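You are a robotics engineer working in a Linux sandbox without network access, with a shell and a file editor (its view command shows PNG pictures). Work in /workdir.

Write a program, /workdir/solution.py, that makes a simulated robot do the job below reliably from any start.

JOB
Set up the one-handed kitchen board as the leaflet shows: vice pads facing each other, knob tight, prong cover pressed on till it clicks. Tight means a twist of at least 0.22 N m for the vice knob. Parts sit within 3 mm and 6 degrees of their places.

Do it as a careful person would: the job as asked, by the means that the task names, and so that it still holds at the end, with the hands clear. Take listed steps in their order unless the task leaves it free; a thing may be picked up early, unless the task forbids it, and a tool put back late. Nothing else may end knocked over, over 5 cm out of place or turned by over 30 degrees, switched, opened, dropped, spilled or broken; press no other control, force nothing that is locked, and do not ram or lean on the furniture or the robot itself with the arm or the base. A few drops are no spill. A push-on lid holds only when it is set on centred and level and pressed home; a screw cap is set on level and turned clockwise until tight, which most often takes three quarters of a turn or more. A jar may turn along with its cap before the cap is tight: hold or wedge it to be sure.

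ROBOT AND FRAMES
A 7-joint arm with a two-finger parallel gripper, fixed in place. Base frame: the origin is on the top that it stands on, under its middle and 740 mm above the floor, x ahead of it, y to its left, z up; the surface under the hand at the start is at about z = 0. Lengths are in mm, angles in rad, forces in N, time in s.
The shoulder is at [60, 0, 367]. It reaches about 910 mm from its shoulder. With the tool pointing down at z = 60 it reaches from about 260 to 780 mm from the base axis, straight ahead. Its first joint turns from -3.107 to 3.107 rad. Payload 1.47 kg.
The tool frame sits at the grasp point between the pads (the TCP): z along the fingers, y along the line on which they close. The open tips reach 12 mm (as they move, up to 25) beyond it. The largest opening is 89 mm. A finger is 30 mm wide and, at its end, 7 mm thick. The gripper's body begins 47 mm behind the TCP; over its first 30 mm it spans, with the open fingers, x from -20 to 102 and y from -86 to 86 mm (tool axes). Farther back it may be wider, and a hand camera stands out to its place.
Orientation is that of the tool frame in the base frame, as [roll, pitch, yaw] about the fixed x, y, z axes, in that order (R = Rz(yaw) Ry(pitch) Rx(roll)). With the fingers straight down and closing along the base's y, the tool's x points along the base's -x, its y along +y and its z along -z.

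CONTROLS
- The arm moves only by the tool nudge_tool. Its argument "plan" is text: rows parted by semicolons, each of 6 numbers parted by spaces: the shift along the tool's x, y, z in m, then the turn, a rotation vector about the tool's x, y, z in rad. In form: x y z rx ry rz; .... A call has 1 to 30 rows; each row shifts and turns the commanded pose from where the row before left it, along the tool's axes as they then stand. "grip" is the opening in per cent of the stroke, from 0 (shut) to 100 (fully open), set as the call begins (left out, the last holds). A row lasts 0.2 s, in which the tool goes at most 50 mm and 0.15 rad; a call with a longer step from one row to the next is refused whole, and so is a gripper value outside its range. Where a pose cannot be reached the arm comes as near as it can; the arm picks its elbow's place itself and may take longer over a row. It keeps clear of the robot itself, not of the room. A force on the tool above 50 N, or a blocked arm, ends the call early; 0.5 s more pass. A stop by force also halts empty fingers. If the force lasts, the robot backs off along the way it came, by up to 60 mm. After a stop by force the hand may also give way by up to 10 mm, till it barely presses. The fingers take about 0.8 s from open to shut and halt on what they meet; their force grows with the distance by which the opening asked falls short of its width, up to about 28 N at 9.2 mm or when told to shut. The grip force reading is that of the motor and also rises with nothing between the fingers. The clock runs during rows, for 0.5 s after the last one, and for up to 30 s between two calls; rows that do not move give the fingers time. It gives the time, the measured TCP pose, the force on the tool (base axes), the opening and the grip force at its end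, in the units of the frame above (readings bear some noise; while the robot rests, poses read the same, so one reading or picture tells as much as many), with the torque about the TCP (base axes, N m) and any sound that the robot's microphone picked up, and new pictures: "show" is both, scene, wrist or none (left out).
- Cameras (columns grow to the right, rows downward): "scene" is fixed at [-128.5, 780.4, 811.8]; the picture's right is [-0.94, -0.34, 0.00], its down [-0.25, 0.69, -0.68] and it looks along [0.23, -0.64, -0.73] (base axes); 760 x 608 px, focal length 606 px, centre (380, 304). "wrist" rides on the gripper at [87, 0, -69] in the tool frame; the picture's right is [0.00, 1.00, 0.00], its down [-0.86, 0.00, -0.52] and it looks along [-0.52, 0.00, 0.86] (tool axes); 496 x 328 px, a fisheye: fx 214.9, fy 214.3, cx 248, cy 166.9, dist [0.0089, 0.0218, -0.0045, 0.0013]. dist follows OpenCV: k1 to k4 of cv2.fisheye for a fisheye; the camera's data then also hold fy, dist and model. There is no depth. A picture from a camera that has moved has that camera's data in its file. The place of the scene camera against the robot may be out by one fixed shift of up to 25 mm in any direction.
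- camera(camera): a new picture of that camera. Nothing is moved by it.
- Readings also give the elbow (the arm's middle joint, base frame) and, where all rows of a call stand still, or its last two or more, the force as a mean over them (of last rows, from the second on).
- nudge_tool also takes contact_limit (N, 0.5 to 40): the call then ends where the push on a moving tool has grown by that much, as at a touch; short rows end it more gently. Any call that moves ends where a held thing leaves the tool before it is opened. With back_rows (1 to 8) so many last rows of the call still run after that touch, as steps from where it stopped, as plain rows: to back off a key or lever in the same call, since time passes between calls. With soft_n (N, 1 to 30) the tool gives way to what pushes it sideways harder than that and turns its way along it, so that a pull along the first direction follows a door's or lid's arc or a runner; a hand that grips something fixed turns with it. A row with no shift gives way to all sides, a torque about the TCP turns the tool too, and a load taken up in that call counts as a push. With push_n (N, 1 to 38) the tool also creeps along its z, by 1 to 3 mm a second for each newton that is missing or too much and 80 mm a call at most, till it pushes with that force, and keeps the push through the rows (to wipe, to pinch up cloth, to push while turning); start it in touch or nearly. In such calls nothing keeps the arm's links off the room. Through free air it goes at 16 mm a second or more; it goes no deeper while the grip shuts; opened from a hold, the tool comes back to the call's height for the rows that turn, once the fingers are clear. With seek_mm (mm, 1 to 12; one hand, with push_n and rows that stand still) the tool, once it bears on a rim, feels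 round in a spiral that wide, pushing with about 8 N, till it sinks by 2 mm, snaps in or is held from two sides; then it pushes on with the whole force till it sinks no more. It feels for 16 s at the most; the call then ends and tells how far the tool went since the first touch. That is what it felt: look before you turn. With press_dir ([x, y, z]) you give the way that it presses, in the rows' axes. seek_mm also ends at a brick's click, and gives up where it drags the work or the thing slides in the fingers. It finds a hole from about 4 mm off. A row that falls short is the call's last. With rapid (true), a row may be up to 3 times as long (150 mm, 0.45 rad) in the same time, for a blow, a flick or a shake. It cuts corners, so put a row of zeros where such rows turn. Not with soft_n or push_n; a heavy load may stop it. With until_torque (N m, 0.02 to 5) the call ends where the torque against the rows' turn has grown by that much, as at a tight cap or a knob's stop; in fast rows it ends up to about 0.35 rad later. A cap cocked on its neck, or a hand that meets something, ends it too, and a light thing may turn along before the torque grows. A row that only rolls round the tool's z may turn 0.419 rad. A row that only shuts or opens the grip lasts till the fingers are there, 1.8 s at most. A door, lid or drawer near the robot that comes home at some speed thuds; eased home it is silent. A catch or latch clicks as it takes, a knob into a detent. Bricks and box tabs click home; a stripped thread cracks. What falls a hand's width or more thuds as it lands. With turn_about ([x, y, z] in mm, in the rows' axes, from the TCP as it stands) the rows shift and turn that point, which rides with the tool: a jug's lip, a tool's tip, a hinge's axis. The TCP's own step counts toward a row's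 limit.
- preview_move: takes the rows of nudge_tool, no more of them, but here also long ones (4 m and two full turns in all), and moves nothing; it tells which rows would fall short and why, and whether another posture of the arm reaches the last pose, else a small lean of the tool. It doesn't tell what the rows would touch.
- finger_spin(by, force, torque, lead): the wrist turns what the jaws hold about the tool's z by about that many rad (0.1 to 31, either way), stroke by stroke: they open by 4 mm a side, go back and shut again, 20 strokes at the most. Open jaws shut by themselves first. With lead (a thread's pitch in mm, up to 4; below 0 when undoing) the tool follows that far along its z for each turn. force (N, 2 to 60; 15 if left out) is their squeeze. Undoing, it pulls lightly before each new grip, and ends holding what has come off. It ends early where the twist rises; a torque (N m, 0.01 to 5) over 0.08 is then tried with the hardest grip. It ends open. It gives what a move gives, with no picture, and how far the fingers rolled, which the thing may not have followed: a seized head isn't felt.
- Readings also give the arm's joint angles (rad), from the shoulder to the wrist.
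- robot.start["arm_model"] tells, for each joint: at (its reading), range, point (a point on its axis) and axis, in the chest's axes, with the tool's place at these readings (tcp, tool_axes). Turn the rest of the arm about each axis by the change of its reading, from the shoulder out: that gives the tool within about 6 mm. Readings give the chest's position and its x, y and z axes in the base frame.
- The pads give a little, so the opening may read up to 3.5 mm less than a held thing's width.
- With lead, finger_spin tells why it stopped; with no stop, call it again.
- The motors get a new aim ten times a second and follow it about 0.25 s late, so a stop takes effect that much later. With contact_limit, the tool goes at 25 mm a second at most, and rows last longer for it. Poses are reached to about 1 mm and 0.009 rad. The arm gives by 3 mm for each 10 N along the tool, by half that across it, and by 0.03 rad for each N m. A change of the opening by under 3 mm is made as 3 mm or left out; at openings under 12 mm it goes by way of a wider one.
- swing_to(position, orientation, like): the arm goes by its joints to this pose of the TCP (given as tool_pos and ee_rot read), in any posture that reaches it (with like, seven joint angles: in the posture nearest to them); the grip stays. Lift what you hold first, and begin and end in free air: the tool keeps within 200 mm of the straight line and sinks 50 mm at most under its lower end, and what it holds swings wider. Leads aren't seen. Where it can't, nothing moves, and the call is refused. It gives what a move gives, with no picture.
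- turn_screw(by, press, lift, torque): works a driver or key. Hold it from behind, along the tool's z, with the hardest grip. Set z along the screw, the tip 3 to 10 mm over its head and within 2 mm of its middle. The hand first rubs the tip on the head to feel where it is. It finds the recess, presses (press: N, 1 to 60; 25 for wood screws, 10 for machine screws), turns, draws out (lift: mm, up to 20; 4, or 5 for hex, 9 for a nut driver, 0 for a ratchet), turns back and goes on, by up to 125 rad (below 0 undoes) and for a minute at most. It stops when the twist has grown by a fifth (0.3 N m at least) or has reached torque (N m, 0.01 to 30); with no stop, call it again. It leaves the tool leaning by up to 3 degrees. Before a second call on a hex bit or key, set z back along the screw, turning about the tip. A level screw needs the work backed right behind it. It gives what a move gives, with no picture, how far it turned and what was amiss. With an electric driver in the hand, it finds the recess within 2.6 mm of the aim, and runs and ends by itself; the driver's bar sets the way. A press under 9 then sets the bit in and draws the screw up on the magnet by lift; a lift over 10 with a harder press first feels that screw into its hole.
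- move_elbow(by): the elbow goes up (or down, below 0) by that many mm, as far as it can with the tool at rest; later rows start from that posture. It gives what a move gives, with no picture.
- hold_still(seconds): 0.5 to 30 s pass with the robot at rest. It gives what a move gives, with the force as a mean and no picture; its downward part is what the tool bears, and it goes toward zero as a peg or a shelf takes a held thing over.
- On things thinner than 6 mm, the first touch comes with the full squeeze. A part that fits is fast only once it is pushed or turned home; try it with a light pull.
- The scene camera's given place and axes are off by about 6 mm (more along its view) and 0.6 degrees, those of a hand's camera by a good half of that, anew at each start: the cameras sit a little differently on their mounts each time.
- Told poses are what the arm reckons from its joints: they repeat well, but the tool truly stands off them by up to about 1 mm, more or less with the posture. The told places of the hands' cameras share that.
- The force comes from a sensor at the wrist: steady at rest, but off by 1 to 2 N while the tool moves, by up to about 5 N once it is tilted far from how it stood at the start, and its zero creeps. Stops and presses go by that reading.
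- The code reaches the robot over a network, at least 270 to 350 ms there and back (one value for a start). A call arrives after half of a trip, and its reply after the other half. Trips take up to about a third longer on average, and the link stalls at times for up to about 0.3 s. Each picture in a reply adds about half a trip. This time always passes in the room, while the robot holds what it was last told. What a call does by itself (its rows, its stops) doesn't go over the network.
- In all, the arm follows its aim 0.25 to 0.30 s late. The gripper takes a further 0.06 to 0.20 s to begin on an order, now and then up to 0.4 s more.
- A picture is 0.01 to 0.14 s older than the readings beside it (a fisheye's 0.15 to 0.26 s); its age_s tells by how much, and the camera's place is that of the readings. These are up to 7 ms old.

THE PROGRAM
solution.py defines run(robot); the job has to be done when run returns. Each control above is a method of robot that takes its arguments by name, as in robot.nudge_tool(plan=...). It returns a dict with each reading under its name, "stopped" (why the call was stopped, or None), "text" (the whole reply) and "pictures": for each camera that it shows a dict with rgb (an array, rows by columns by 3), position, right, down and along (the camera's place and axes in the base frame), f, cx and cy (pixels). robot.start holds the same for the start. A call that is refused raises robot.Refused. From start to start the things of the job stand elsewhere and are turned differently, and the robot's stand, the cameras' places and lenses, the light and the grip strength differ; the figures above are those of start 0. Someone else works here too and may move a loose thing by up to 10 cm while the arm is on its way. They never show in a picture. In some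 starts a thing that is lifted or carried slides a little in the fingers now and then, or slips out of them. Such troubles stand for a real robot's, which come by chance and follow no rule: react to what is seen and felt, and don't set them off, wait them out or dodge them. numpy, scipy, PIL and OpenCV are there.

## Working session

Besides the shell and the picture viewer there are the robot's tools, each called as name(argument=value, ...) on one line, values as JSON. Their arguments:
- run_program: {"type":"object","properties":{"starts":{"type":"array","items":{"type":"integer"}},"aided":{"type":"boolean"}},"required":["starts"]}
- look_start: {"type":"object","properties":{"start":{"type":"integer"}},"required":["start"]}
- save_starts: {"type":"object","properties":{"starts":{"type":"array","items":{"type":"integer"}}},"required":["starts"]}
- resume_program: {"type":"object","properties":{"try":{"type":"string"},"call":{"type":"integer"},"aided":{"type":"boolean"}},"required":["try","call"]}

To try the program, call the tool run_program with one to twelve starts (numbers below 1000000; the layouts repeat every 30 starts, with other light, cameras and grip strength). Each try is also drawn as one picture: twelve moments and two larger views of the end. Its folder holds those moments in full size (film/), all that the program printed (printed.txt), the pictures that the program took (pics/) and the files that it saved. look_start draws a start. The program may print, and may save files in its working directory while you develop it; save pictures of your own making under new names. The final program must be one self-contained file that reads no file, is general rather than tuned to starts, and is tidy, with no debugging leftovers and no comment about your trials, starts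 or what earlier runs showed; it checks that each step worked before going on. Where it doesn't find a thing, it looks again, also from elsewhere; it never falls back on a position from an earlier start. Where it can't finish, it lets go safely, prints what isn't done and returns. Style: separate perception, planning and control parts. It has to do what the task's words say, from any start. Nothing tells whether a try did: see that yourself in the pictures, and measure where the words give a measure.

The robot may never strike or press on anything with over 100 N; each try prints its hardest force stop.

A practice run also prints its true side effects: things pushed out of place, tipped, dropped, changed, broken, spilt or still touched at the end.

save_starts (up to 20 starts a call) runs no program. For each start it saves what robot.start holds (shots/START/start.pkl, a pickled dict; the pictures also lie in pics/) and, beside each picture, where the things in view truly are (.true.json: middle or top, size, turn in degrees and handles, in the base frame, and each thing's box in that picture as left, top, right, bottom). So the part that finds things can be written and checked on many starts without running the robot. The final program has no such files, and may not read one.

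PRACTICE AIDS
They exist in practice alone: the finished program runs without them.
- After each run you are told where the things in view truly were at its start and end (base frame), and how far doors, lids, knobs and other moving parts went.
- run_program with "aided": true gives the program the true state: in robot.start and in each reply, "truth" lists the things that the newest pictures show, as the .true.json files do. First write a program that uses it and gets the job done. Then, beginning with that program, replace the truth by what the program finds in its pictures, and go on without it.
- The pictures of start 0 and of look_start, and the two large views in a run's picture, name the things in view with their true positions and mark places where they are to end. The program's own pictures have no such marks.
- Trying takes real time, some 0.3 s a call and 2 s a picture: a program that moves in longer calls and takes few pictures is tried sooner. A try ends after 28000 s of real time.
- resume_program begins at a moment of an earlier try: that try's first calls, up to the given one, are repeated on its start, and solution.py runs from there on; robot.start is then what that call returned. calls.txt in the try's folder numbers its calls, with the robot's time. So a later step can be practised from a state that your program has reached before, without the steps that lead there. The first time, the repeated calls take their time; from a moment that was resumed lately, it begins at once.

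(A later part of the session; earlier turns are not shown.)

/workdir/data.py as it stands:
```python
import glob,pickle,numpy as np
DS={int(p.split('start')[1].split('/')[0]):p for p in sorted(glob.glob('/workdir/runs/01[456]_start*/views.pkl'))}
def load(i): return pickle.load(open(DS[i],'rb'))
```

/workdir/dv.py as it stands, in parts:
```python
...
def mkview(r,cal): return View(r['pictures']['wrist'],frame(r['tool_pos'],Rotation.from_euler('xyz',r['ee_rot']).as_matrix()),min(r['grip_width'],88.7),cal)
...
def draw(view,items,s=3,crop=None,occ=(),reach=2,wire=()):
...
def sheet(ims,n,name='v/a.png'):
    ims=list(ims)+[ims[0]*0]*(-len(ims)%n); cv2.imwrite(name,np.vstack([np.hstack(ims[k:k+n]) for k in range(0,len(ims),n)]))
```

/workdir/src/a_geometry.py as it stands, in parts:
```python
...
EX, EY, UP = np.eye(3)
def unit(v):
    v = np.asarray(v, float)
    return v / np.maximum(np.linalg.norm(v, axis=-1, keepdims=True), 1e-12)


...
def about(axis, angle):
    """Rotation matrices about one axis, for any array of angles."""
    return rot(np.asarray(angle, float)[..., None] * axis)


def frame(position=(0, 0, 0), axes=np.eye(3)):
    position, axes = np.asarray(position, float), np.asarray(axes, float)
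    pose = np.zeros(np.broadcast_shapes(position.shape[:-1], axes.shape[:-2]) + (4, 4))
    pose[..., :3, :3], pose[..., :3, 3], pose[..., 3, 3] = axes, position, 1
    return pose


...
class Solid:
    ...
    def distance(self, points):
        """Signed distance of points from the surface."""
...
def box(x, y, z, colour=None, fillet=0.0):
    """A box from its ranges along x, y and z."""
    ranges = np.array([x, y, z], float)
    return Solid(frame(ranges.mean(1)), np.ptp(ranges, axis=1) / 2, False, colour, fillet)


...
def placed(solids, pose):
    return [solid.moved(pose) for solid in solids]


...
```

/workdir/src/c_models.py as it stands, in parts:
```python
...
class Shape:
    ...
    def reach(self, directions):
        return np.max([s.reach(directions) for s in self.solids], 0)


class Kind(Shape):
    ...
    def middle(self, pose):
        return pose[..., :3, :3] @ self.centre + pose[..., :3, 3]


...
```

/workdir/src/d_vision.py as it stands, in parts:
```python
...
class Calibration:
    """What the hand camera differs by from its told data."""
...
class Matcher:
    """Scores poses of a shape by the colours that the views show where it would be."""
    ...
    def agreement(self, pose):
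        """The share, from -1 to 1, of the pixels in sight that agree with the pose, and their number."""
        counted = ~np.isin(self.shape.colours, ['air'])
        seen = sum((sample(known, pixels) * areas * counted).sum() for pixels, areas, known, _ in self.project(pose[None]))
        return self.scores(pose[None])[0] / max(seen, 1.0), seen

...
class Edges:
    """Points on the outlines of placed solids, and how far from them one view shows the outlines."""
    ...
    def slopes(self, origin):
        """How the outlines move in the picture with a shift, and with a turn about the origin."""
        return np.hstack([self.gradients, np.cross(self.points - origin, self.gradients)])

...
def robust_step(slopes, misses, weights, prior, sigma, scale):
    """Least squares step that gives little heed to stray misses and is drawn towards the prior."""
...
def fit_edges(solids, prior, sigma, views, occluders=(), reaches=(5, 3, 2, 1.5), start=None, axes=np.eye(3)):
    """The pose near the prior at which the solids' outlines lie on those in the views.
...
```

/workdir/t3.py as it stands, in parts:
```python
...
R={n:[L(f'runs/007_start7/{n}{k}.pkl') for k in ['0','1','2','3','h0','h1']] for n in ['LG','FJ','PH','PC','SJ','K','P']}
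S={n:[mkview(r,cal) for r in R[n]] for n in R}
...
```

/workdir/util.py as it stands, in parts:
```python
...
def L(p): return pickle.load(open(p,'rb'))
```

```bash
cd /workdir && cat v/layouts.txt
```

```text
--- 0 [246.6, 290.9, 277.0] [3.142, 0.0, 3.141] [-128.5  780.4  811.8] 606.3 214.9
    long bread guard [17.0, 284.0, 17.0] [120.0, 12.0, 33.0] -58.0 0
    short bread guard [77.0, 408.0, 17.0] [80.0, 12.0, 33.0] -53.0 0
    prong holder [219.0, 472.0, 23.0] [40.0, 40.0, 45.0] -157.0 0
    fixed vice jaw [427.0, 376.0, 10.0] [76.0, 19.0, 47.0] 93.0 90
    sliding vice jaw [282.0, -291.0, 17.0] [101.0, 76.0, 34.0] 80.0 0
    jar peg [318.0, -382.0, 27.0] [22.0, 22.0, 54.0] -17.0 0
    jar peg [5.0, -276.0, 27.0] [22.0, 22.0, 54.0] -101.0 0
    jar peg [309.0, -176.0, 27.0] [22.0, 22.0, 54.0] 95.0 0
    prong cover [129.0, 540.0, 19.0] [48.0, 48.0, 37.0] 157.0 0
    vice knob [367.0, -194.0, 14.0] [36.0, 36.0, 27.0] 4.0 0
    parts block [215.0, 340.0, 10.0] [140.0, 150.0, 20.0] -90.0 0
    one-handed kitchen board [240.0, 40.0, 26.0] [340.0, 220.0, 51.0] -90.0 0
    leaflet [503.0, 92.0, 133.0] [420.0, 193.0, 265.0] -91.0 0
--- 1 [446.4, 122.1, 302.7] [3.141, 0.0, 3.141] [-797.1 1123.8 1194.2] 835.2 214.9
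    long bread guard [2.0, 488.0, 17.0] [120.0, 12.0, 33.0] -79.0 0
    short bread guard [257.0, 543.0, 17.0] [80.0, 12.0, 33.0] -52.0 0
    prong holder [351.0, 471.0, 23.0] [40.0, 40.0, 45.0] 172.0 0
    fixed vice jaw [477.0, 369.0, 10.0] [76.0, 19.0, 47.0] 132.0 90
    sliding vice jaw [310.0, -172.0, 17.0] [101.0, 76.0, 34.0] 71.0 0
    jar peg [458.0, -199.0, 27.0] [22.0, 22.0, 54.0] 94.0 0
    jar peg [169.0, -318.0, 27.0] [22.0, 22.0, 54.0] 44.0 0
    jar peg [397.0, -269.0, 27.0] [22.0, 22.0, 54.0] -155.0 0
    prong cover [17.0, 371.0, 19.0] [48.0, 48.0, 37.0] -110.0 0
    vice knob [253.0, -368.0, 14.0] [36.0, 36.0, 27.0] 30.0 0
    leaflet [484.0, 77.0, 133.0] [420.0, 193.0, 265.0] -87.0 0
    one-handed kitchen board [240.0, 90.0, 26.0] [340.0, 220.0, 51.0] -90.0 0
--- 2 [443.9, -129.4, 285.0] [3.141, 0.0, 3.14] [  -22.5 -1134.    688.7] 617.0 214.9
    long bread guard [379.0, 5.0, 20.0] [120.0, 12.0, 33.0] 32.0 5
    short bread guard [261.0, 164.0, 17.0] [80.0, 12.0, 33.0] 37.0 0
    prong holder [252.0, 235.0, 23.0] [40.0, 40.0, 45.0] 85.0 0
    fixed vice jaw [101.0, -168.0, 10.0] [76.0, 19.0, 47.0] 168.0 90
    sliding vice jaw [304.0, -561.0, 17.0] [101.0, 76.0, 34.0] 140.0 0
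    jar peg [175.0, -552.0, 11.0] [22.0, 22.0, 54.0] -109.0 90
    jar peg [197.0, -793.0, 27.0] [22.0, 22.0, 54.0] -55.0 0
    jar peg [126.0, -695.0, 27.0] [22.0, 22.0, 54.0] 117.0 0
    prong cover [515.0, 107.0, 19.0] [48.0, 48.0, 37.0] 57.0 0
    vice knob [434.0, -554.0, 14.0] [36.0, 36.0, 27.0] 88.0 0
    leaflet [542.0, -287.0, 133.0] [420.0, 193.0, 265.0] -88.0 0
    one-handed kitchen board [290.0, -310.0, 26.0] [340.0, 220.0, 51.0] -90.0 0
    parts block [262.0, 40.0, 10.0] [140.0, 150.0, 20.0] -96.0 0
--- 3 [518.0, 130.1, 256.0] [-3.141, 0.0, 3.141] [-652.5  987.1 1475.8] 835.2 214.9
    long bread guard [86.0, 563.0, 17.0] [120.0, 12.0, 33.0] -45.0 0
    short bread guard [38.0, 358.0, 17.0] [80.0, 12.0, 33.0] -167.0 0
    prong holder [223.0, 666.0, 23.0] [40.0, 40.0, 45.0] -167.0 0
    fixed vice jaw [435.0, 461.0, 10.0] [76.0, 19.0, 47.0] 146.0 90
    sliding vice jaw [459.0, -111.0, 17.0] [101.0, 76.0, 34.0] -58.0 0
    jar peg [369.0, -23.0, 27.0] [22.0, 22.0, 54.0] 115.0 0
    jar peg [144.0, -263.0, 27.0] [22.0, 22.0, 54.0] -106.0 0
    jar peg [320.0, -66.0, 27.0] [22.0, 22.0, 54.0] 80.0 0
    prong cover [293.0, 615.0, 19.0] [48.0, 48.0, 37.0] -162.0 0
    vice knob [276.0, -261.0, 14.0] [36.0, 36.0, 27.0] -155.0 0
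    leaflet [569.0, 190.0, 133.0] [420.0, 193.0, 265.0] -90.0 0
    one-handed kitchen board [290.0, 190.0, 26.0] [340.0, 220.0, 51.0] -90.0 0
--- 4 [397.3, 171.9, 359.1] [-3.141, 0.0, 3.141] [-271.6 -516.6  929.4] 696.5 214.9
    long bread guard [222.0, 409.0, 17.0] [120.0, 12.0, 33.0] 102.0 0
    short bread guard [383.0, 197.0, 17.0] [80.0, 12.0, 33.0] 72.0 0
    prong holder [410.0, 283.0, 23.0] [40.0, 40.0, 45.0] 34.0 0
    fixed vice jaw [432.0, -75.0, 10.0] [76.0, 19.0, 47.0] -91.0 90
    sliding vice jaw [483.0, -439.0, 17.0] [101.0, 76.0, 34.0] 133.0 0
    jar peg [231.0, -335.0, 27.0] [22.0, 22.0, 54.0] -54.0 0
    jar peg [111.0, -380.0, 11.0] [22.0, 22.0, 54.0] 7.0 90
    jar peg [354.0, -585.0, 27.0] [22.0, 22.0, 54.0] -179.0 0
    prong cover [24.0, 334.0, 19.0] [48.0, 48.0, 37.0] 51.0 0
    vice knob [179.0, -467.0, 14.0] [36.0, 36.0, 27.0] 118.0 0
    parts block [265.0, 190.0, 10.0] [140.0, 150.0, 20.0] -90.0 0
    leaflet [573.0, -112.0, 133.0] [420.0, 193.0, 265.0] -90.0 0
--- 5 [421.8, -249.3, 301.6] [-3.141, 0.0, -3.141] [559.6 709.1 945.8] 718.4 214.9
    long bread guard [692.0, 190.0, 17.0] [120.0, 12.0, 33.0] -133.0 0
    short bread guard [719.0, 310.0, 17.0] [80.0, 12.0, 33.0] -168.0 0
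    prong holder [320.0, 282.0, 23.0] [40.0, 40.0, 45.0] -80.0 0
    fixed vice jaw [527.0, 346.0, 10.0] [76.0, 19.0, 47.0] 144.0 90
    sliding vice jaw [266.0, -251.0, 17.0] [101.0, 76.0, 34.0] -145.0 0
    jar peg [98.0, -255.0, 27.0] [22.0, 22.0, 54.0] -98.0 0
    jar peg [315.0, -336.0, 27.0] [22.0, 22.0, 54.0] 60.0 0
    jar peg [27.0, -216.0, 27.0] [22.0, 22.0, 54.0] -56.0 0
    prong cover [803.0, 184.0, 19.0] [48.0, 48.0, 37.0] -86.0 0
    vice knob [154.0, -281.0, 14.0] [36.0, 36.0, 27.0] 101.0 0
    leaflet [582.0, -176.0, 133.0] [420.0, 193.0, 265.0] -132.0 0
    one-handed kitchen board [410.0, 0.0, 26.0] [340.0, 220.0, 51.0] -135.0 0
    parts block [156.0, -148.0, 10.0] [150.0, 50.0, 20.0] -135.0 0
--- 6 [460.9, 39.8, 304.4] [3.141, 0.0, 3.14] [920.1 164.2 860.1] 639.3 214.9
    long bread guard [616.0, -425.0, 17.0] [120.0, 12.0, 33.0] -56.0 0
    short bread guard [689.0, -79.0, 17.0] [80.0, 12.0, 33.0] -99.0 0
    prong holder [734.0, -368.0, 23.0] [40.0, 40.0, 45.0] 173.0 0
    fixed vice jaw [826.0, -210.0, 10.0] [76.0, 19.0, 47.0] 65.0 90
    sliding vice jaw [4.0, -373.0, 17.0] [101.0, 76.0, 34.0] -48.0 0
    jar peg [-9.0, -272.0, 27.0] [22.0, 22.0, 54.0] -105.0 0
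    jar peg [61.0, -279.0, 27.0] [22.0, 22.0, 54.0] 7.0 0
    jar peg [-94.0, -298.0, 27.0] [22.0, 22.0, 54.0] -62.0 0
    prong cover [444.0, -92.0, 19.0] [48.0, 48.0, 37.0] -122.0 0
    vice knob [-130.0, -239.0, 14.0] [36.0, 36.0, 27.0] -57.0 0
    parts block [590.0, -265.0, 10.0] [140.0, 150.0, 20.0] 180.0 0
--- 7 [465.2, 261.9, 314.3] [-3.141, 0.002, 3.14] [-436.9 -760.3  984.6] 835.2 214.9
    long bread guard [136.0, 461.0, 17.0] [120.0, 12.0, 33.0] -71.0 0
    short bread guard [50.0, 293.0, 17.0] [80.0, 12.0, 33.0] 45.0 0
    prong holder [184.0, 575.0, 23.0] [40.0, 40.0, 45.0] 80.0 0
    fixed vice jaw [431.0, 369.0, 10.0] [76.0, 19.0, 47.0] -33.0 90
    sliding vice jaw [437.0, -272.0, 17.0] [101.0, 76.0, 34.0] -65.0 0
    jar peg [237.0, -395.0, 27.0] [22.0, 22.0, 54.0] -103.0 0
    jar peg [324.0, -396.0, 27.0] [22.0, 22.0, 54.0] 4.0 0
    jar peg [141.0, -239.0, 27.0] [22.0, 22.0, 54.0] -24.0 0
    prong cover [367.0, 459.0, 19.0] [48.0, 48.0, 37.0] -82.0 0
    vice knob [302.0, -212.0, 14.0] [36.0, 36.0, 27.0] -34.0 0
    leaflet [532.0, 37.0, 133.0] [420.0, 193.0, 265.0] -92.0 0
    parts block [265.0, 340.0, 10.0] [140.0, 150.0, 20.0] -90.0 0
    one-handed kitchen board [290.0, 40.0, 26.0] [340.0, 220.0, 51.0] -90.0 0
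--- 8 [485.6, 222.6, 280.4] [3.141, 0.0, -3.142] [-173.5 1106.3  969.9] 833.7 214.9
    long bread guard [446.0, 393.0, 17.0] [120.0, 12.0, 33.0] -127.0 0
    short bread guard [267.0, 561.0, 17.0] [80.0, 12.0, 33.0] -46.0 0
    prong holder [99.0, 397.0, 23.0] [40.0, 40.0, 45.0] 53.0 0
    fixed vice jaw [218.0, 473.0, 10.0] [76.0, 19.0, 47.0] -89.0 90
    sliding vice jaw [432.0, -253.0, 17.0] [101.0, 76.0, 34.0] -85.0 0
    jar peg [298.0, -324.0, 27.0] [22.0, 22.0, 54.0] 140.0 0
    jar peg [375.0, -413.0, 27.0] [22.0, 22.0, 54.0] -125.0 0
    jar peg [311.0, -198.0, 27.0] [22.0, 22.0, 54.0] -75.0 0
    prong cover [396.0, 509.0, 19.0] [48.0, 48.0, 37.0] -15.0 0
    vice knob [342.0, -257.0, 14.0] [36.0, 36.0, 27.0] -45.0 0
    leaflet [569.0, 40.0, 133.0] [420.0, 193.0, 265.0] -90.0 0
    parts block [265.0, 340.0, 10.0] [140.0, 150.0, 20.0] -90.0 0
    one-handed kitchen board [290.0, 40.0, 26.0] [340.0, 220.0, 51.0] -90.0 0
--- 9 [431.0, 153.7, 341.0] [-3.141, 0.0, -3.141] [-209.4 1003.8  669.9] 652.8 214.9
    long bread guard [87.0, 393.0, 20.0] [120.0, 12.0, 33.0] -21.0 5
    short bread guard [474.0, 440.0, 17.0] [80.0, 12.0, 33.0] 72.0 0
    prong holder [94.0, 681.0, 23.0] [40.0, 40.0, 45.0] 1.0 0
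    fixed vice jaw [321.0, 439.0, 10.0] [76.0, 19.0, 47.0] -95.0 90
    sliding vice jaw [371.0, -248.0, 17.0] [101.0, 76.0, 34.0] 99.0 0
    jar peg [284.0, -341.0, 27.0] [22.0, 22.0, 54.0] -109.0 0
    jar peg [243.0, -211.0, 27.0] [22.0, 22.0, 54.0] -134.0 0
    jar peg [109.0, -246.0, 27.0] [22.0, 22.0, 54.0] -40.0 0
    prong cover [264.0, 606.0, 19.0] [48.0, 48.0, 37.0] -54.0 0
    vice knob [269.0, -280.0, 14.0] [36.0, 36.0, 27.0] 180.0 0
    leaflet [506.0, 158.0, 133.0] [420.0, 193.0, 265.0] -92.0 0
    one-handed kitchen board [240.0, 140.0, 26.0] [340.0, 220.0, 51.0] -90.0 0
--- 10 [416.0, 334.9, 340.6] [3.141, 0.0, 3.142] [-88.8 594.9 917.6] 555.1 214.9
    long bread guard [375.0, 287.0, 17.0] [120.0, 12.0, 33.0] 102.0 0
    short bread guard [46.0, 247.0, 20.0] [80.0, 12.0, 33.0] 9.0 7
    prong holder [161.0, 451.0, 23.0] [40.0, 40.0, 45.0] 77.0 0
    fixed vice jaw [69.0, 430.0, 10.0] [76.0, 19.0, 47.0] -164.0 90
    sliding vice jaw [328.0, -204.0, 17.0] [101.0, 76.0, 34.0] -90.0 0
    jar peg [423.0, -171.0, 27.0] [22.0, 22.0, 54.0] 9.0 0
    jar peg [300.0, -329.0, 27.0] [22.0, 22.0, 54.0] -133.0 0
    jar peg [430.0, -246.0, 27.0] [22.0, 22.0, 54.0] -52.0 0
    prong cover [326.0, 505.0, 19.0] [48.0, 48.0, 37.0] 121.0 0
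    leaflet [569.0, 40.0, 133.0] [420.0, 193.0, 265.0] -90.0 0
    parts block [146.0, 303.0, 10.0] [140.0, 150.0, 20.0] -83.0 0
--- 11 [442.9, 132.5, 322.7] [-3.14, -0.002, 3.142] [-103.5  674.3  879.5] 577.9 214.9
    long bread guard [58.0, 284.0, 17.0] [120.0, 12.0, 33.0] -89.0 0
    short bread guard [330.0, 336.0, 17.0] [80.0, 12.0, 33.0] -85.0 0
    prong holder [478.0, 391.0, 23.0] [40.0, 40.0, 45.0] -148.0 0
    fixed vice jaw [65.0, 466.0, 10.0] [76.0, 19.0, 47.0] -133.0 90
    sliding vice jaw [337.0, -315.0, 17.0] [101.0, 76.0, 34.0] -45.0 0
    jar peg [225.0, -264.0, 27.0] [22.0, 22.0, 54.0] -126.0 0
    jar peg [15.0, -250.0, 27.0] [22.0, 22.0, 54.0] -9.0 0
    jar peg [225.0, -210.0, 27.0] [22.0, 22.0, 54.0] 21.0 0
    prong cover [386.0, 332.0, 19.0] [48.0, 48.0, 37.0] 171.0 0
    vice knob [389.0, -150.0, 14.0] [36.0, 36.0, 27.0] 83.0 0
    leaflet [519.0, 40.0, 133.0] [420.0, 193.0, 265.0] -90.0 0
    one-handed kitchen board [240.0, 40.0, 26.0] [340.0, 220.0, 51.0] -90.0 0
    parts block [215.0, 340.0, 10.0] [140.0, 150.0, 20.0] -90.0 0
--- 12 [391.4, -8.0, 346.9] [-3.142, 0.0, -3.14] [552.9 792.2 756.2] 664.2 214.9
    long bread guard [537.0, 310.0, 17.0] [120.0, 12.0, 33.0] 147.0 0
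    short bread guard [579.0, 24.0, 17.0] [80.0, 12.0, 33.0] 148.0 0
    prong holder [301.0, 215.0, 23.0] [40.0, 40.0, 45.0] 21.0 0
    fixed vice jaw [694.0, 242.0, 10.0] [76.0, 19.0, 47.0] -94.0 90
    sliding vice jaw [170.0, -346.0, 17.0] [101.0, 76.0, 34.0] 165.0 0
    jar peg [50.0, -176.0, 27.0] [22.0, 22.0, 54.0] 52.0 0
    jar peg [184.0, -226.0, 27.0] [22.0, 22.0, 54.0] -148.0 0
    jar peg [248.0, -453.0, 27.0] [22.0, 22.0, 54.0] -16.0 0
    prong cover [610.0, 351.0, 19.0] [48.0, 48.0, 37.0] -169.0 0
    one-handed kitchen board [339.0, -71.0, 26.0] [340.0, 220.0, 51.0] -135.0 0
    leaflet [606.0, -170.0, 133.0] [420.0, 193.0, 265.0] -135.0 0
    parts block [534.0, 159.0, 10.0] [140.0, 150.0, 20.0] -135.0 0
--- 13 [386.1, 310.9, 301.5] [3.141, 0.0, 3.14] [-157.3  700.5  933.2] 590.0 214.9
    long bread guard [216.0, 598.0, 17.0] [120.0, 12.0, 33.0] 119.0 0
    short bread guard [387.0, 384.0, 6.0] [80.0, 12.0, 33.0] 116.0 90
    prong holder [72.0, 267.0, 23.0] [40.0, 40.0, 45.0] -63.0 0
    fixed vice jaw [443.0, 486.0, 10.0] [76.0, 19.0, 47.0] 56.0 90
    sliding vice jaw [396.0, -218.0, 17.0] [101.0, 76.0, 34.0] 83.0 0
    jar peg [314.0, -111.0, 27.0] [22.0, 22.0, 54.0] 29.0 0
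    jar peg [421.0, -130.0, 27.0] [22.0, 22.0, 54.0] 97.0 0
    prong cover [62.0, 485.0, 19.0] [48.0, 48.0, 37.0] 24.0 0
    vice knob [286.0, -213.0, 14.0] [36.0, 36.0, 27.0] 2.0 0
    parts block [287.0, 364.0, 10.0] [140.0, 150.0, 20.0] -86.0 0
    one-handed kitchen board [290.0, 90.0, 26.0] [340.0, 220.0, 51.0] -90.0 0
    leaflet [565.0, 61.0, 133.0] [420.0, 193.0, 265.0] -90.0 0
--- 14 [185.5, 324.2, 304.9] [3.138, 0.002, -3.141] [-264.   741.5  713.2] 726.1 214.9
    long bread guard [392.0, 412.0, 20.0] [120.0, 12.0, 33.0] 154.0 4
    short bread guard [159.0, 527.0, 17.0] [80.0, 12.0, 33.0] 119.0 0
    prong holder [406.0, 493.0, 23.0] [40.0, 40.0, 45.0] -37.0 0
    fixed vice jaw [35.0, 303.0, 10.0] [76.0, 19.0, 47.0] -117.0 90
    sliding vice jaw [317.0, -166.0, 17.0] [101.0, 76.0, 34.0] -130.0 0
    jar peg [50.0, -244.0, 27.0] [22.0, 22.0, 54.0] -76.0 0
    jar peg [431.0, -136.0, 27.0] [22.0, 22.0, 54.0] 104.0 0
    jar peg [290.0, -303.0, 27.0] [22.0, 22.0, 54.0] 113.0 0
    prong cover [342.0, 604.0, 19.0] [48.0, 48.0, 37.0] 107.0 0
    vice knob [478.0, -261.0, 14.0] [36.0, 36.0, 27.0] -43.0 0
    parts block [265.0, 390.0, 10.0] [140.0, 150.0, 20.0] -90.0 0
    one-handed kitchen board [290.0, 90.0, 26.0] [340.0, 220.0, 51.0] -90.0 0
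--- 15 [291.1, 395.2, 308.5] [3.141, 0.0, 3.141] [-127.7  903.7  778.6] 584.8 214.9
    long bread guard [152.0, 607.0, 17.0] [120.0, 12.0, 33.0] 15.0 0
    short bread guard [128.0, 429.0, 17.0] [80.0, 12.0, 33.0] -64.0 0
    prong holder [519.0, 579.0, 23.0] [40.0, 40.0, 45.0] -38.0 0
    fixed vice jaw [161.0, 711.0, 10.0] [76.0, 19.0, 47.0] 163.0 90
    sliding vice jaw [391.0, -61.0, 17.0] [101.0, 76.0, 34.0] -99.0 0
    jar peg [477.0, -162.0, 27.0] [22.0, 22.0, 54.0] -12.0 0
    jar peg [331.0, -166.0, 27.0] [22.0, 22.0, 54.0] -120.0 0
    prong cover [291.0, 637.0, 19.0] [48.0, 48.0, 37.0] -149.0 0
    vice knob [311.0, -42.0, 14.0] [36.0, 36.0, 27.0] -88.0 0
    parts block [265.0, 490.0, 10.0] [140.0, 150.0, 20.0] -90.0 0
    one-handed kitchen board [290.0, 190.0, 26.0] [340.0, 220.0, 51.0] -90.0 0
    leaflet [564.0, 215.0, 133.0] [420.0, 193.0, 265.0] -93.0 0
--- 16 [461.6, 34.2, 275.5] [3.142, 0.0, -3.141] [-753.3 1151.7 1173.4] 835.2 214.9
    long bread guard [109.0, 344.0, 20.0] [120.0, 12.0, 33.0] 12.0 4
    short bread guard [453.0, 422.0, 17.0] [80.0, 12.0, 33.0] -57.0 0
    prong holder [231.0, 530.0, 23.0] [40.0, 40.0, 45.0] 50.0 0
    fixed vice jaw [43.0, 467.0, 10.0] [76.0, 19.0, 47.0] -163.0 90
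    sliding vice jaw [403.0, -262.0, 17.0] [101.0, 76.0, 34.0] 143.0 0
    jar peg [63.0, -273.0, 27.0] [22.0, 22.0, 54.0] 169.0 0
    jar peg [166.0, -457.0, 27.0] [22.0, 22.0, 54.0] 161.0 0
    jar peg [230.0, -361.0, 27.0] [22.0, 22.0, 54.0] 0.0 0
    prong cover [31.0, 241.0, 19.0] [48.0, 48.0, 37.0] -63.0 0
    vice knob [246.0, -190.0, 14.0] [36.0, 36.0, 27.0] 81.0 0
    leaflet [480.0, 121.0, 133.0] [420.0, 193.0, 265.0] -87.0 0
    one-handed kitchen board [240.0, 40.0, 26.0] [340.0, 220.0, 51.0] -90.0 0
--- 17 [292.2, 391.2, 259.5] [-3.14, 0.0, -3.14] [674.4 827.4 768.3] 669.1 214.9
    long bread guard [476.0, 382.0, 17.0] [120.0, 12.0, 33.0] 62.0 0
    short bread guard [806.0, 155.0, 17.0] [80.0, 12.0, 33.0] 160.0 0
    prong holder [788.0, 339.0, 23.0] [40.0, 40.0, 45.0] 5.0 0
    fixed vice jaw [623.0, 392.0, 10.0] [76.0, 19.0, 47.0] -30.0 90
    sliding vice jaw [65.0, -265.0, 17.0] [101.0, 76.0, 34.0] 162.0 0
    jar peg [200.0, 60.0, 27.0] [22.0, 22.0, 54.0] -172.0 0
    jar peg [176.0, -250.0, 27.0] [22.0, 22.0, 54.0] 84.0 0
    jar peg [369.0, -254.0, 27.0] [22.0, 22.0, 54.0] -70.0 0
    prong cover [657.0, 183.0, 19.0] [48.0, 48.0, 37.0] 48.0 0
    vice knob [350.0, -186.0, 14.0] [36.0, 36.0, 27.0] 82.0 0
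    parts block [581.0, 282.0, 10.0] [140.0, 150.0, 20.0] -136.0 0
    one-handed kitchen board [410.0, 71.0, 26.0] [340.0, 220.0, 51.0] -135.0 0
--- 18 [403.8, -225.9, 338.9] [-3.141, 0.0, 3.142] [460.9 533.2 911.2] 559.3 214.9
    long bread guard [286.0, 179.0, 17.0] [120.0, 12.0, 33.0] 31.0 0
    short bread guard [544.0, 314.0, 17.0] [80.0, 12.0, 33.0] -64.0 0
    prong holder [387.0, 303.0, 23.0] [40.0, 40.0, 45.0] -59.0 0
    fixed vice jaw [613.0, 148.0, 10.0] [76.0, 19.0, 47.0] -164.0 90
    sliding vice jaw [78.0, -399.0, 17.0] [101.0, 76.0, 34.0] 75.0 0
    jar peg [348.0, -269.0, 27.0] [22.0, 22.0, 54.0] -161.0 0
    jar peg [241.0, -375.0, 27.0] [22.0, 22.0, 54.0] 139.0 0
    prong cover [588.0, -59.0, 19.0] [48.0, 48.0, 37.0] 32.0 0
    vice knob [137.0, -307.0, 14.0] [36.0, 36.0, 27.0] 96.0 0
    leaflet [468.0, -342.0, 133.0] [420.0, 193.0, 265.0] -136.0 0
    one-handed kitchen board [269.0, -141.0, 26.0] [340.0, 220.0, 51.0] -135.0 0
--- 19 [123.2, 486.1, 280.5] [-3.141, 0.0, -3.142] [-366.6  718.   842.7] 596.0 214.9
    long bread guard [126.0, 421.0, 20.0] [120.0, 12.0, 33.0] 136.0 6
    short bread guard [449.0, 478.0, 17.0] [80.0, 12.0, 33.0] 128.0 0
    prong holder [105.0, 266.0, 23.0] [40.0, 40.0, 45.0] 100.0 0
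    fixed vice jaw [133.0, 654.0, 10.0] [76.0, 19.0, 47.0] 137.0 90
    sliding vice jaw [390.0, -205.0, 17.0] [101.0, 76.0, 34.0] 119.0 0
    jar peg [430.0, 25.0, 27.0] [22.0, 22.0, 54.0] -99.0 0
    jar peg [286.0, -115.0, 27.0] [22.0, 22.0, 54.0] 34.0 0
    prong cover [379.0, 646.0, 19.0] [48.0, 48.0, 37.0] -3.0 0
    vice knob [384.0, -101.0, 14.0] [36.0, 36.0, 27.0] -109.0 0
    parts block [241.0, 442.0, 10.0] [140.0, 150.0, 20.0] -94.0 0
```

View /workdir/v/lay0.png

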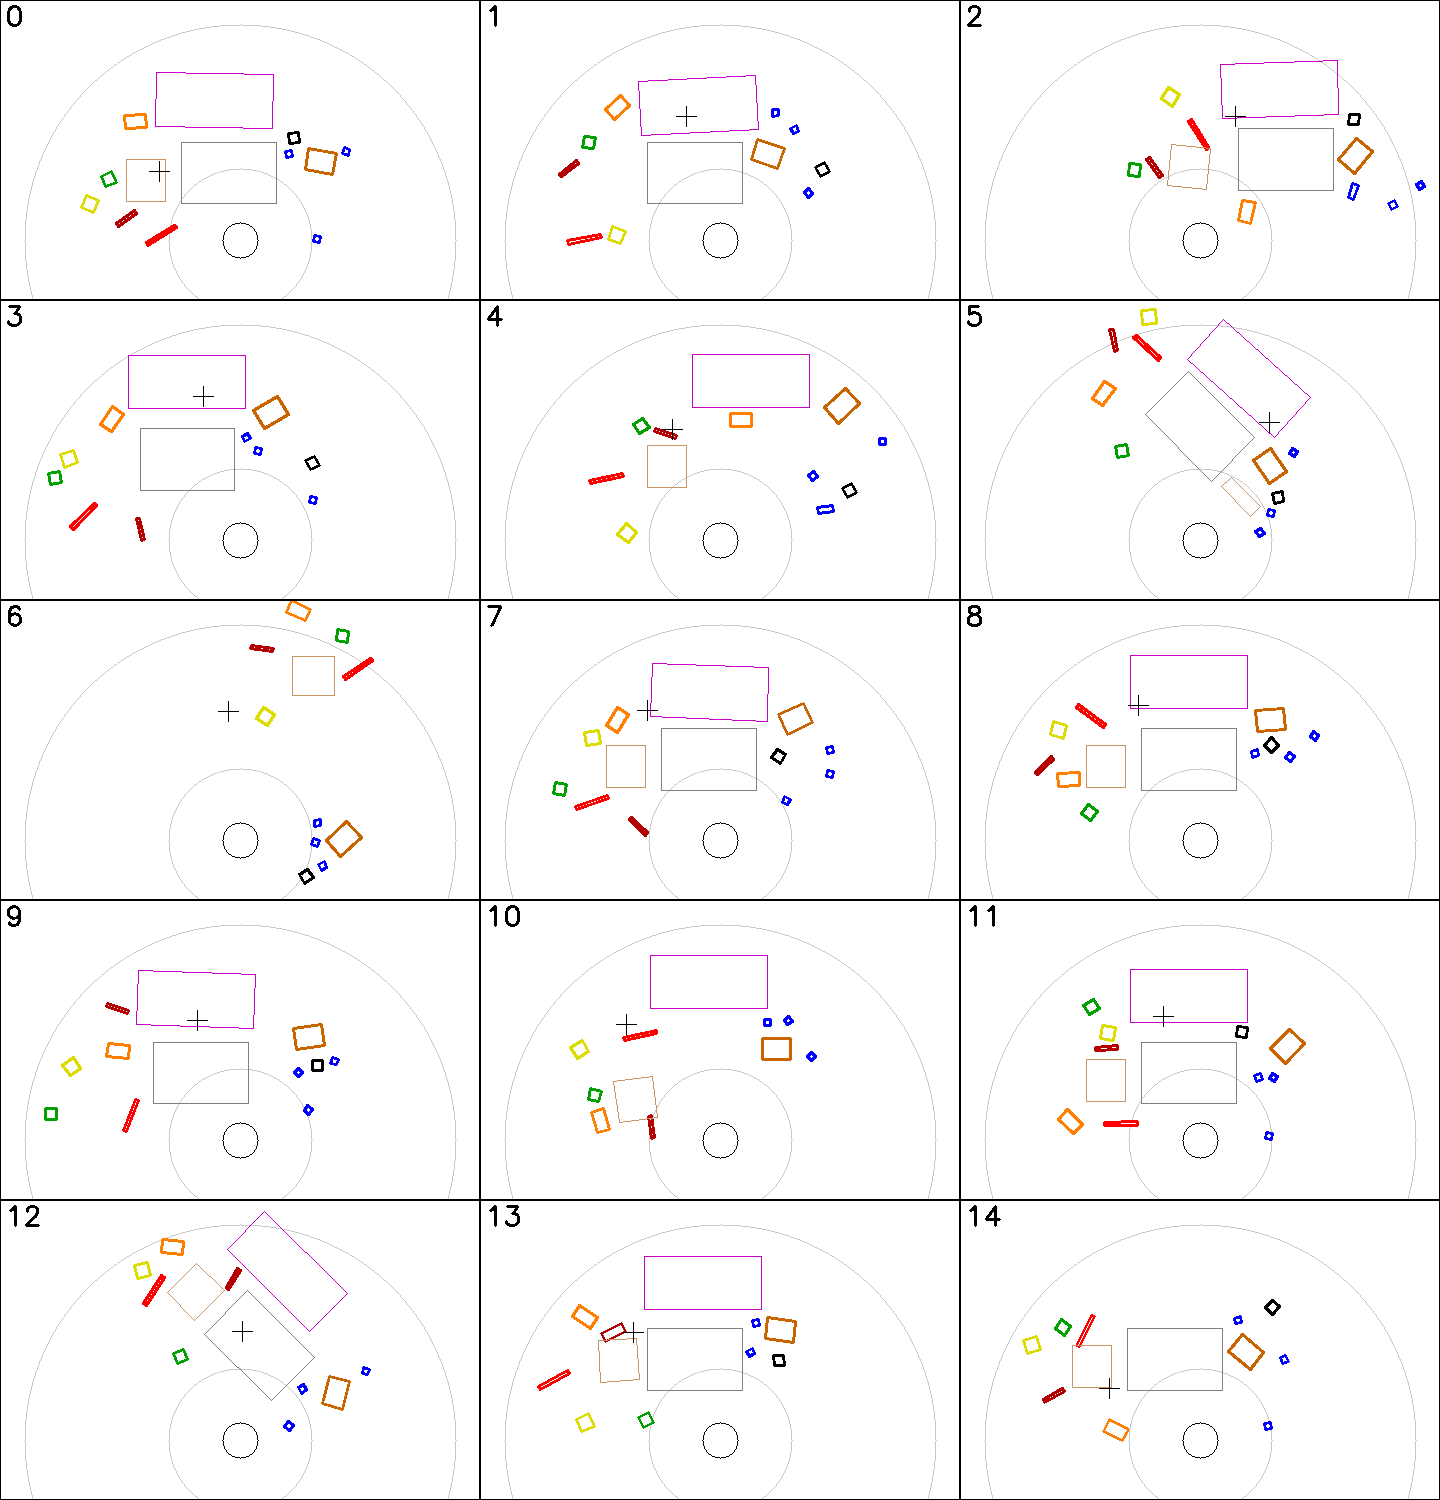

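```bash
cd /workdir && cat > t4.py <<'E'
from dv import *
cal=Calibration()
ims=[]
for n in ['SJ','FJ','K']:
  for k in ['0','1','2','3','h0']:
    r=L(f'runs/007_start7/{n}{k}.pkl'); v=mkview(r,cal)
    name={'SJ':'sliding vice jaw','FJ':'fixed vice jaw','K':'vice knob'}[n]
    t=[t for t in r['truth'] if t['name']==name][0]
    if k=='0': print(t)
    ims.append(draw(v,[],3,(t['centre'],170)))
sheet(ims,5)
E
python t4.py
```

```text
{'name': 'sliding vice jaw', 'centre': [437.0, -272.0, 17.0], 'size': [101.0, 76.0, 34.0], 'yaw': -65.0, 'tilt': 0, 'foot_top_z': [0.0, 34.0]}
{'name': 'fixed vice jaw', 'centre': [431.0, 369.0, 10.0], 'size': [76.0, 19.0, 47.0], 'yaw': -33.0, 'tilt': 90, 'foot_top_z': [0.0, 19.0]}
{'name': 'vice knob', 'centre': [302.0, -212.0, 14.0], 'size': [36.0, 36.0, 27.0], 'yaw': -34.0, 'tilt': 0, 'foot_top_z': [0.0, 27.0]}
```

View /workdir/v/a.png

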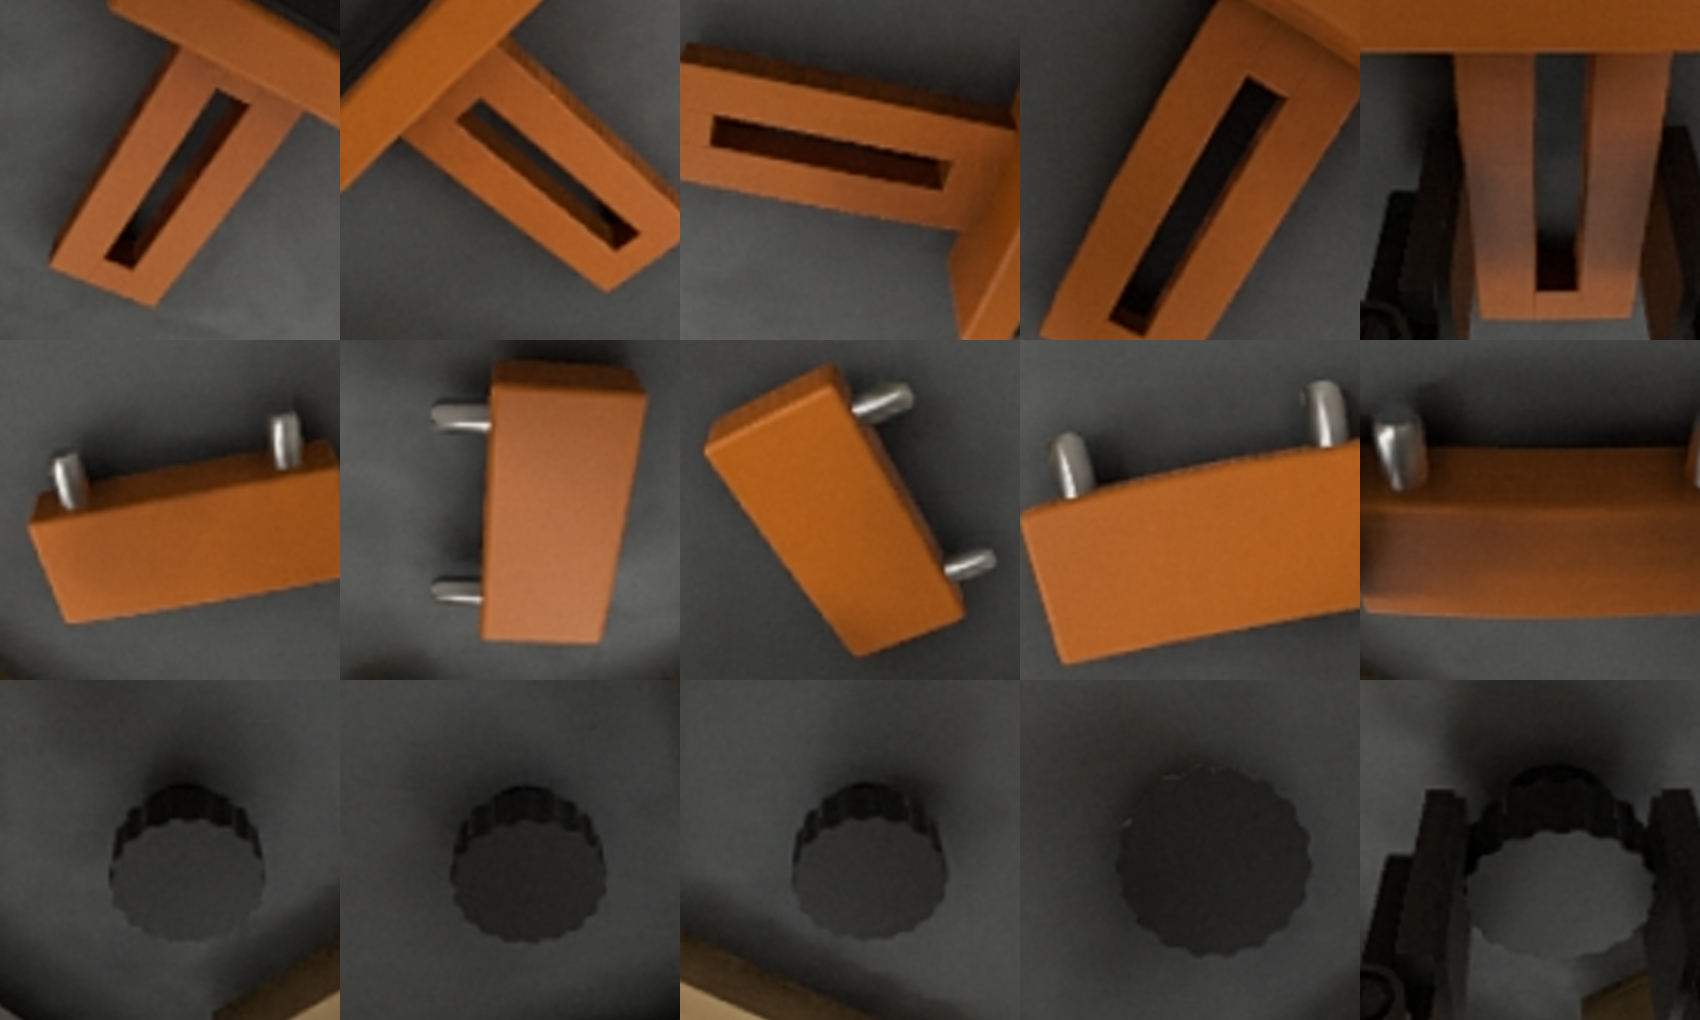

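```bash
cd /workdir && cat > t4.py <<'E'
from dv import *
exec(open('t3.py').read().split("M={")[0].split("from dv import *")[1])
vs=S['SJ'][:4]
t=[t for t in R['SJ'][0]['truth'] if t['name']=='sliding vice jaw'][0]
kind=SLIDING_JAW
m=Matcher(kind,vs,np.array(t['centre']),[])
for yaw in (-65,115):
    P=frame((*t['centre'][:2],0),about(UP,np.radians(yaw))); print(yaw,m.agreement(P))
P=max([frame((*t['centre'][:2],0),about(UP,np.radians(y))) for y in (-65,115)],key=lambda P:m.agreement(P)[0])
f=lambda p:[box((p[0],p[1]),(-p[2],p[2]),(0,p[3]),'orange'),box((p[1],47.5),(-p[4],p[4]),(0,p[5]),'orange',1.5),box((47.5,50.5),(-p[6],p[6]),(p[7],p[8]),'black'),box((p[9],p[10]),(-p[11],p[11]),(p[3],p[3]+.02),'hole')]
p=np.array([-50.5,31.5,17,12,38,34,35,3,32,-44,18,4.5])
P,q=fit_edges(f(p)[:3],P,FLAT*[1,1,.1,1,1,1],vs,reaches=(6,4,2)); print(q,P[:3,3])
sheet([draw(v,[placed(f(p)[:3],P)],3,(kind.middle(P),300),wire=placed(f(p),P)) for v in vs+S['SJ'][4:5]],3)
E
python t4.py
```

```text
0.9526723400257273 [ 0.166 -0.024 -0.295 -0.001 -0.001 -0.   ] [-5.278 -2.377 -1.282 -0.001  0.002 -0.002]
-65 (np.float64(0.7297369903766373), np.float64(37764.93961260942))
115 (np.float64(0.10976858503993578), np.float64(36375.280995501016))
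0.6978378784283418 [ 436.911 -272.254   -0.024]
```

View /workdir/v/a.png

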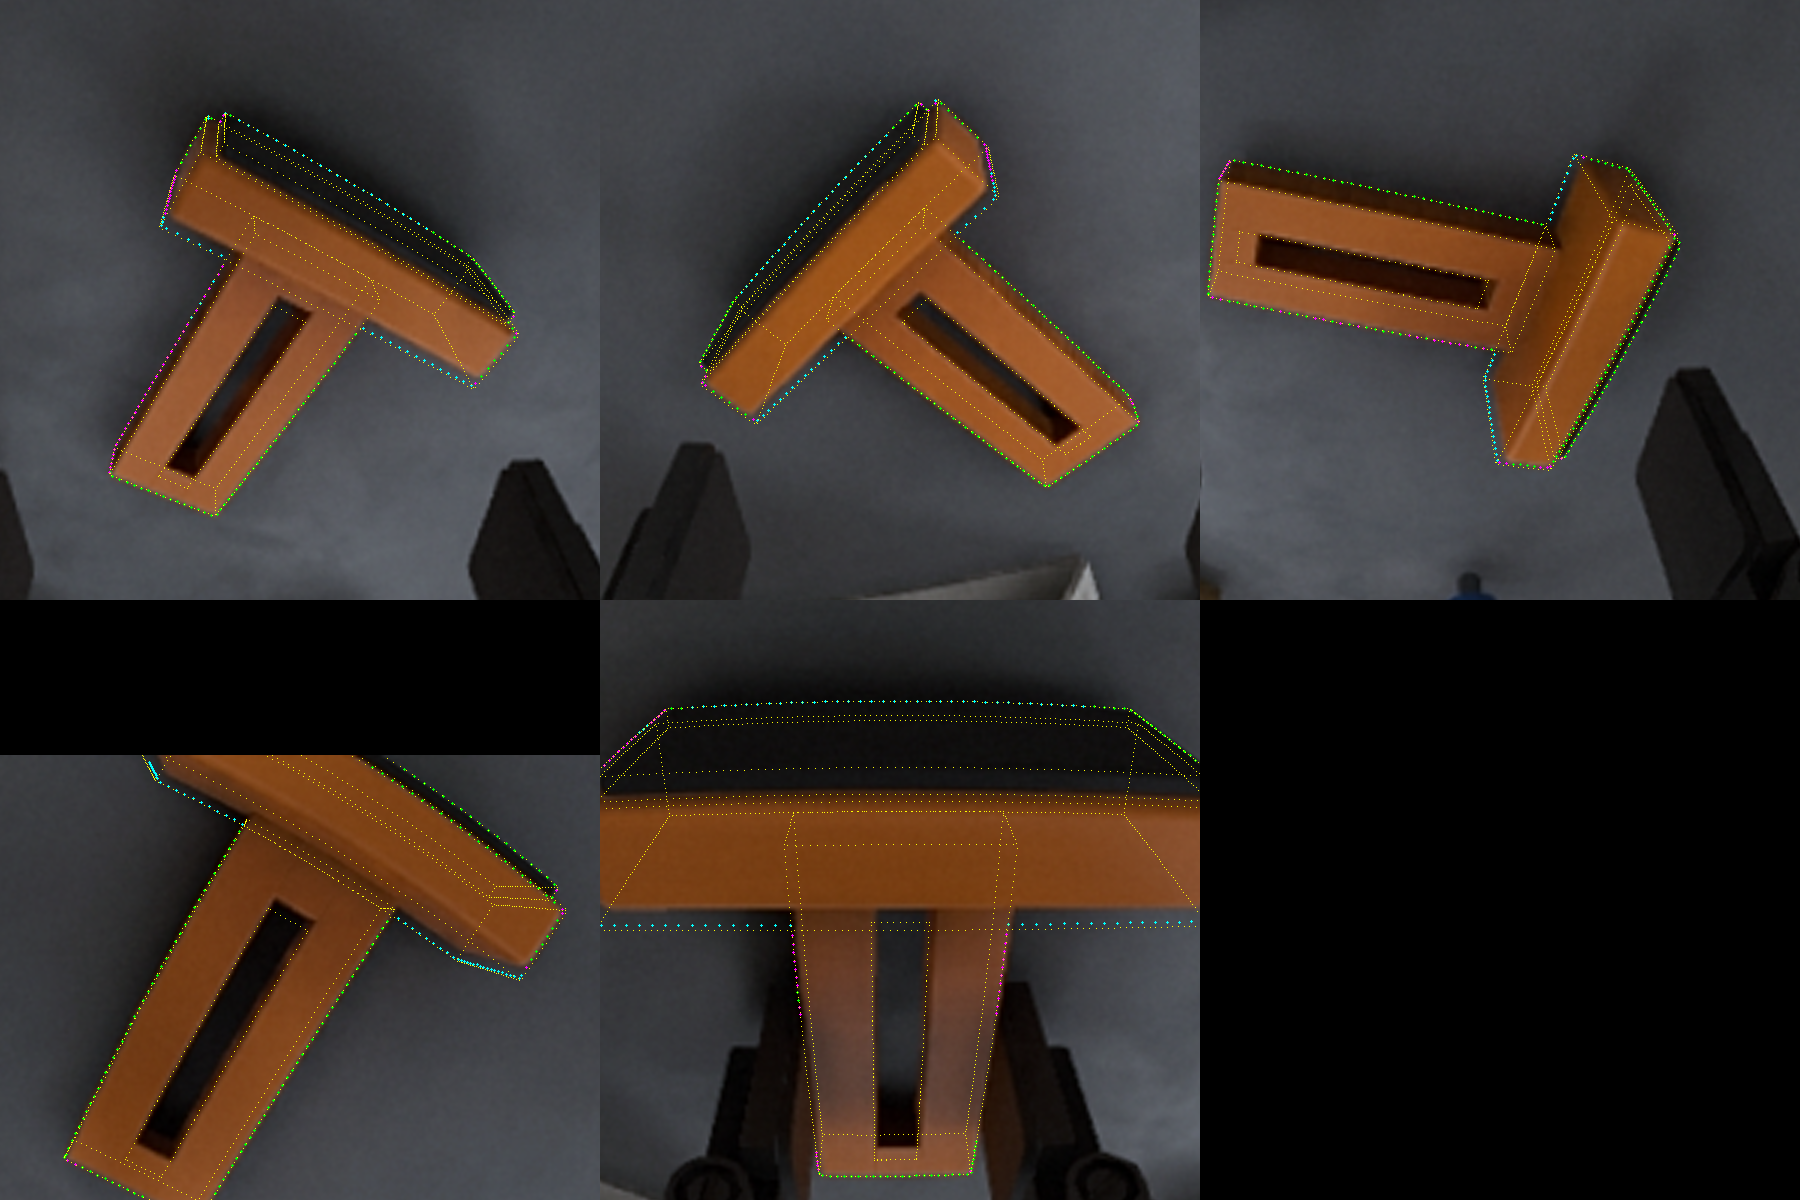

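```bash
cd /workdir && cat >> t4.py <<'E'
p=np.array([-50.5,33.5,17,12,38,34,35,3,32,-39,19,4.5])
for it in range(6):
    P,q=fit_edges(f(p),P,FLAT*[1,1,.1,1,1,1],vs,reaches=(2,))
    A=[];y=[];W=[]
    for v in vs:
        so=placed(f(p),P); e=Edges(so,v,[],3 if it<2 else 2); own=np.argmin([abs(s.distance(e.points)) for s in so],0); o=unit(e.gradients); g=np.linalg.norm(e.gradients,axis=1)
        near=abs(so[3].distance(e.points))<0.5; own[near]=3; sg=np.ones(len(o))
        o2=o*np.where((own==3)&(e.colours=='orange'),-1,1)[:,None]; sg=np.where((own==3)&(e.colours=='orange'),-1,1)
        r=lambda pp:np.array([s.reach(o2) for s in placed(f(pp),P)])[own,np.arange(len(o))]*sg
        A.append(np.c_[np.array([(r(p+d)-r(p))*g*100 for d in np.eye(len(p))*.01]).T,e.slopes(P[:3,3])[:,[0,1,5]]]); y.append(e.misses); W.append(e.weights)
    p+=robust_step(np.vstack(A),np.concatenate(y),np.concatenate(W),np.zeros(len(p)+3),np.r_[np.ones(len(p))*3,5,5,.05],.5)[:len(p)]
    print(p.round(1),q,P[:3,3])
sheet([draw(v,[placed(f(p),P)],3,(kind.middle(P),250),wire=placed(f(p)[3:],P)) for v in vs+S['SJ'][4:5]],3)
E
python t4.py
```

```text
0.9526723400257273 [ 0.166 -0.024 -0.295 -0.001 -0.001 -0.   ] [-5.278 -2.377 -1.282 -0.001  0.002 -0.002]
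-65 (np.float64(0.7297369903766373), np.float64(37764.93961260942))
115 (np.float64(0.10976858503993578), np.float64(36375.280995501016))
0.6978378784283418 [ 436.911 -272.254   -0.024]
[-50.1  33.8  16.8  12.   37.7  34.1  34.6   2.8  31.7 -39.   19.    4.5] 0.871324803502337 [ 436.97  -272.369   -0.051]
[-50.1  33.8  16.8  12.   37.8  34.1  34.6   2.8  31.7 -39.   19.    4.5] 0.8876721258789982 [ 436.895 -272.227   -0.049]
[-50.1  33.8  16.8  12.   37.8  34.1  34.6   2.9  31.7 -39.   19.    4.5] 0.8893886005686616 [ 436.899 -272.229   -0.047]
[-50.1  33.8  16.8  12.   37.8  34.1  34.6   2.9  31.7 -39.   19.    4.5] 0.8893630961699488 [ 436.902 -272.228   -0.046]
[-50.1  33.8  16.8  12.   37.8  34.1  34.6   2.9  31.7 -39.   19.    4.5] 0.888111651898191 [ 436.904 -272.228   -0.044]
[-50.1  33.8  16.8  12.   37.8  34.1  34.6   2.9  31.7 -39.   19.    4.5] 0.8881144260365706 [ 436.905 -272.226   -0.042]
```

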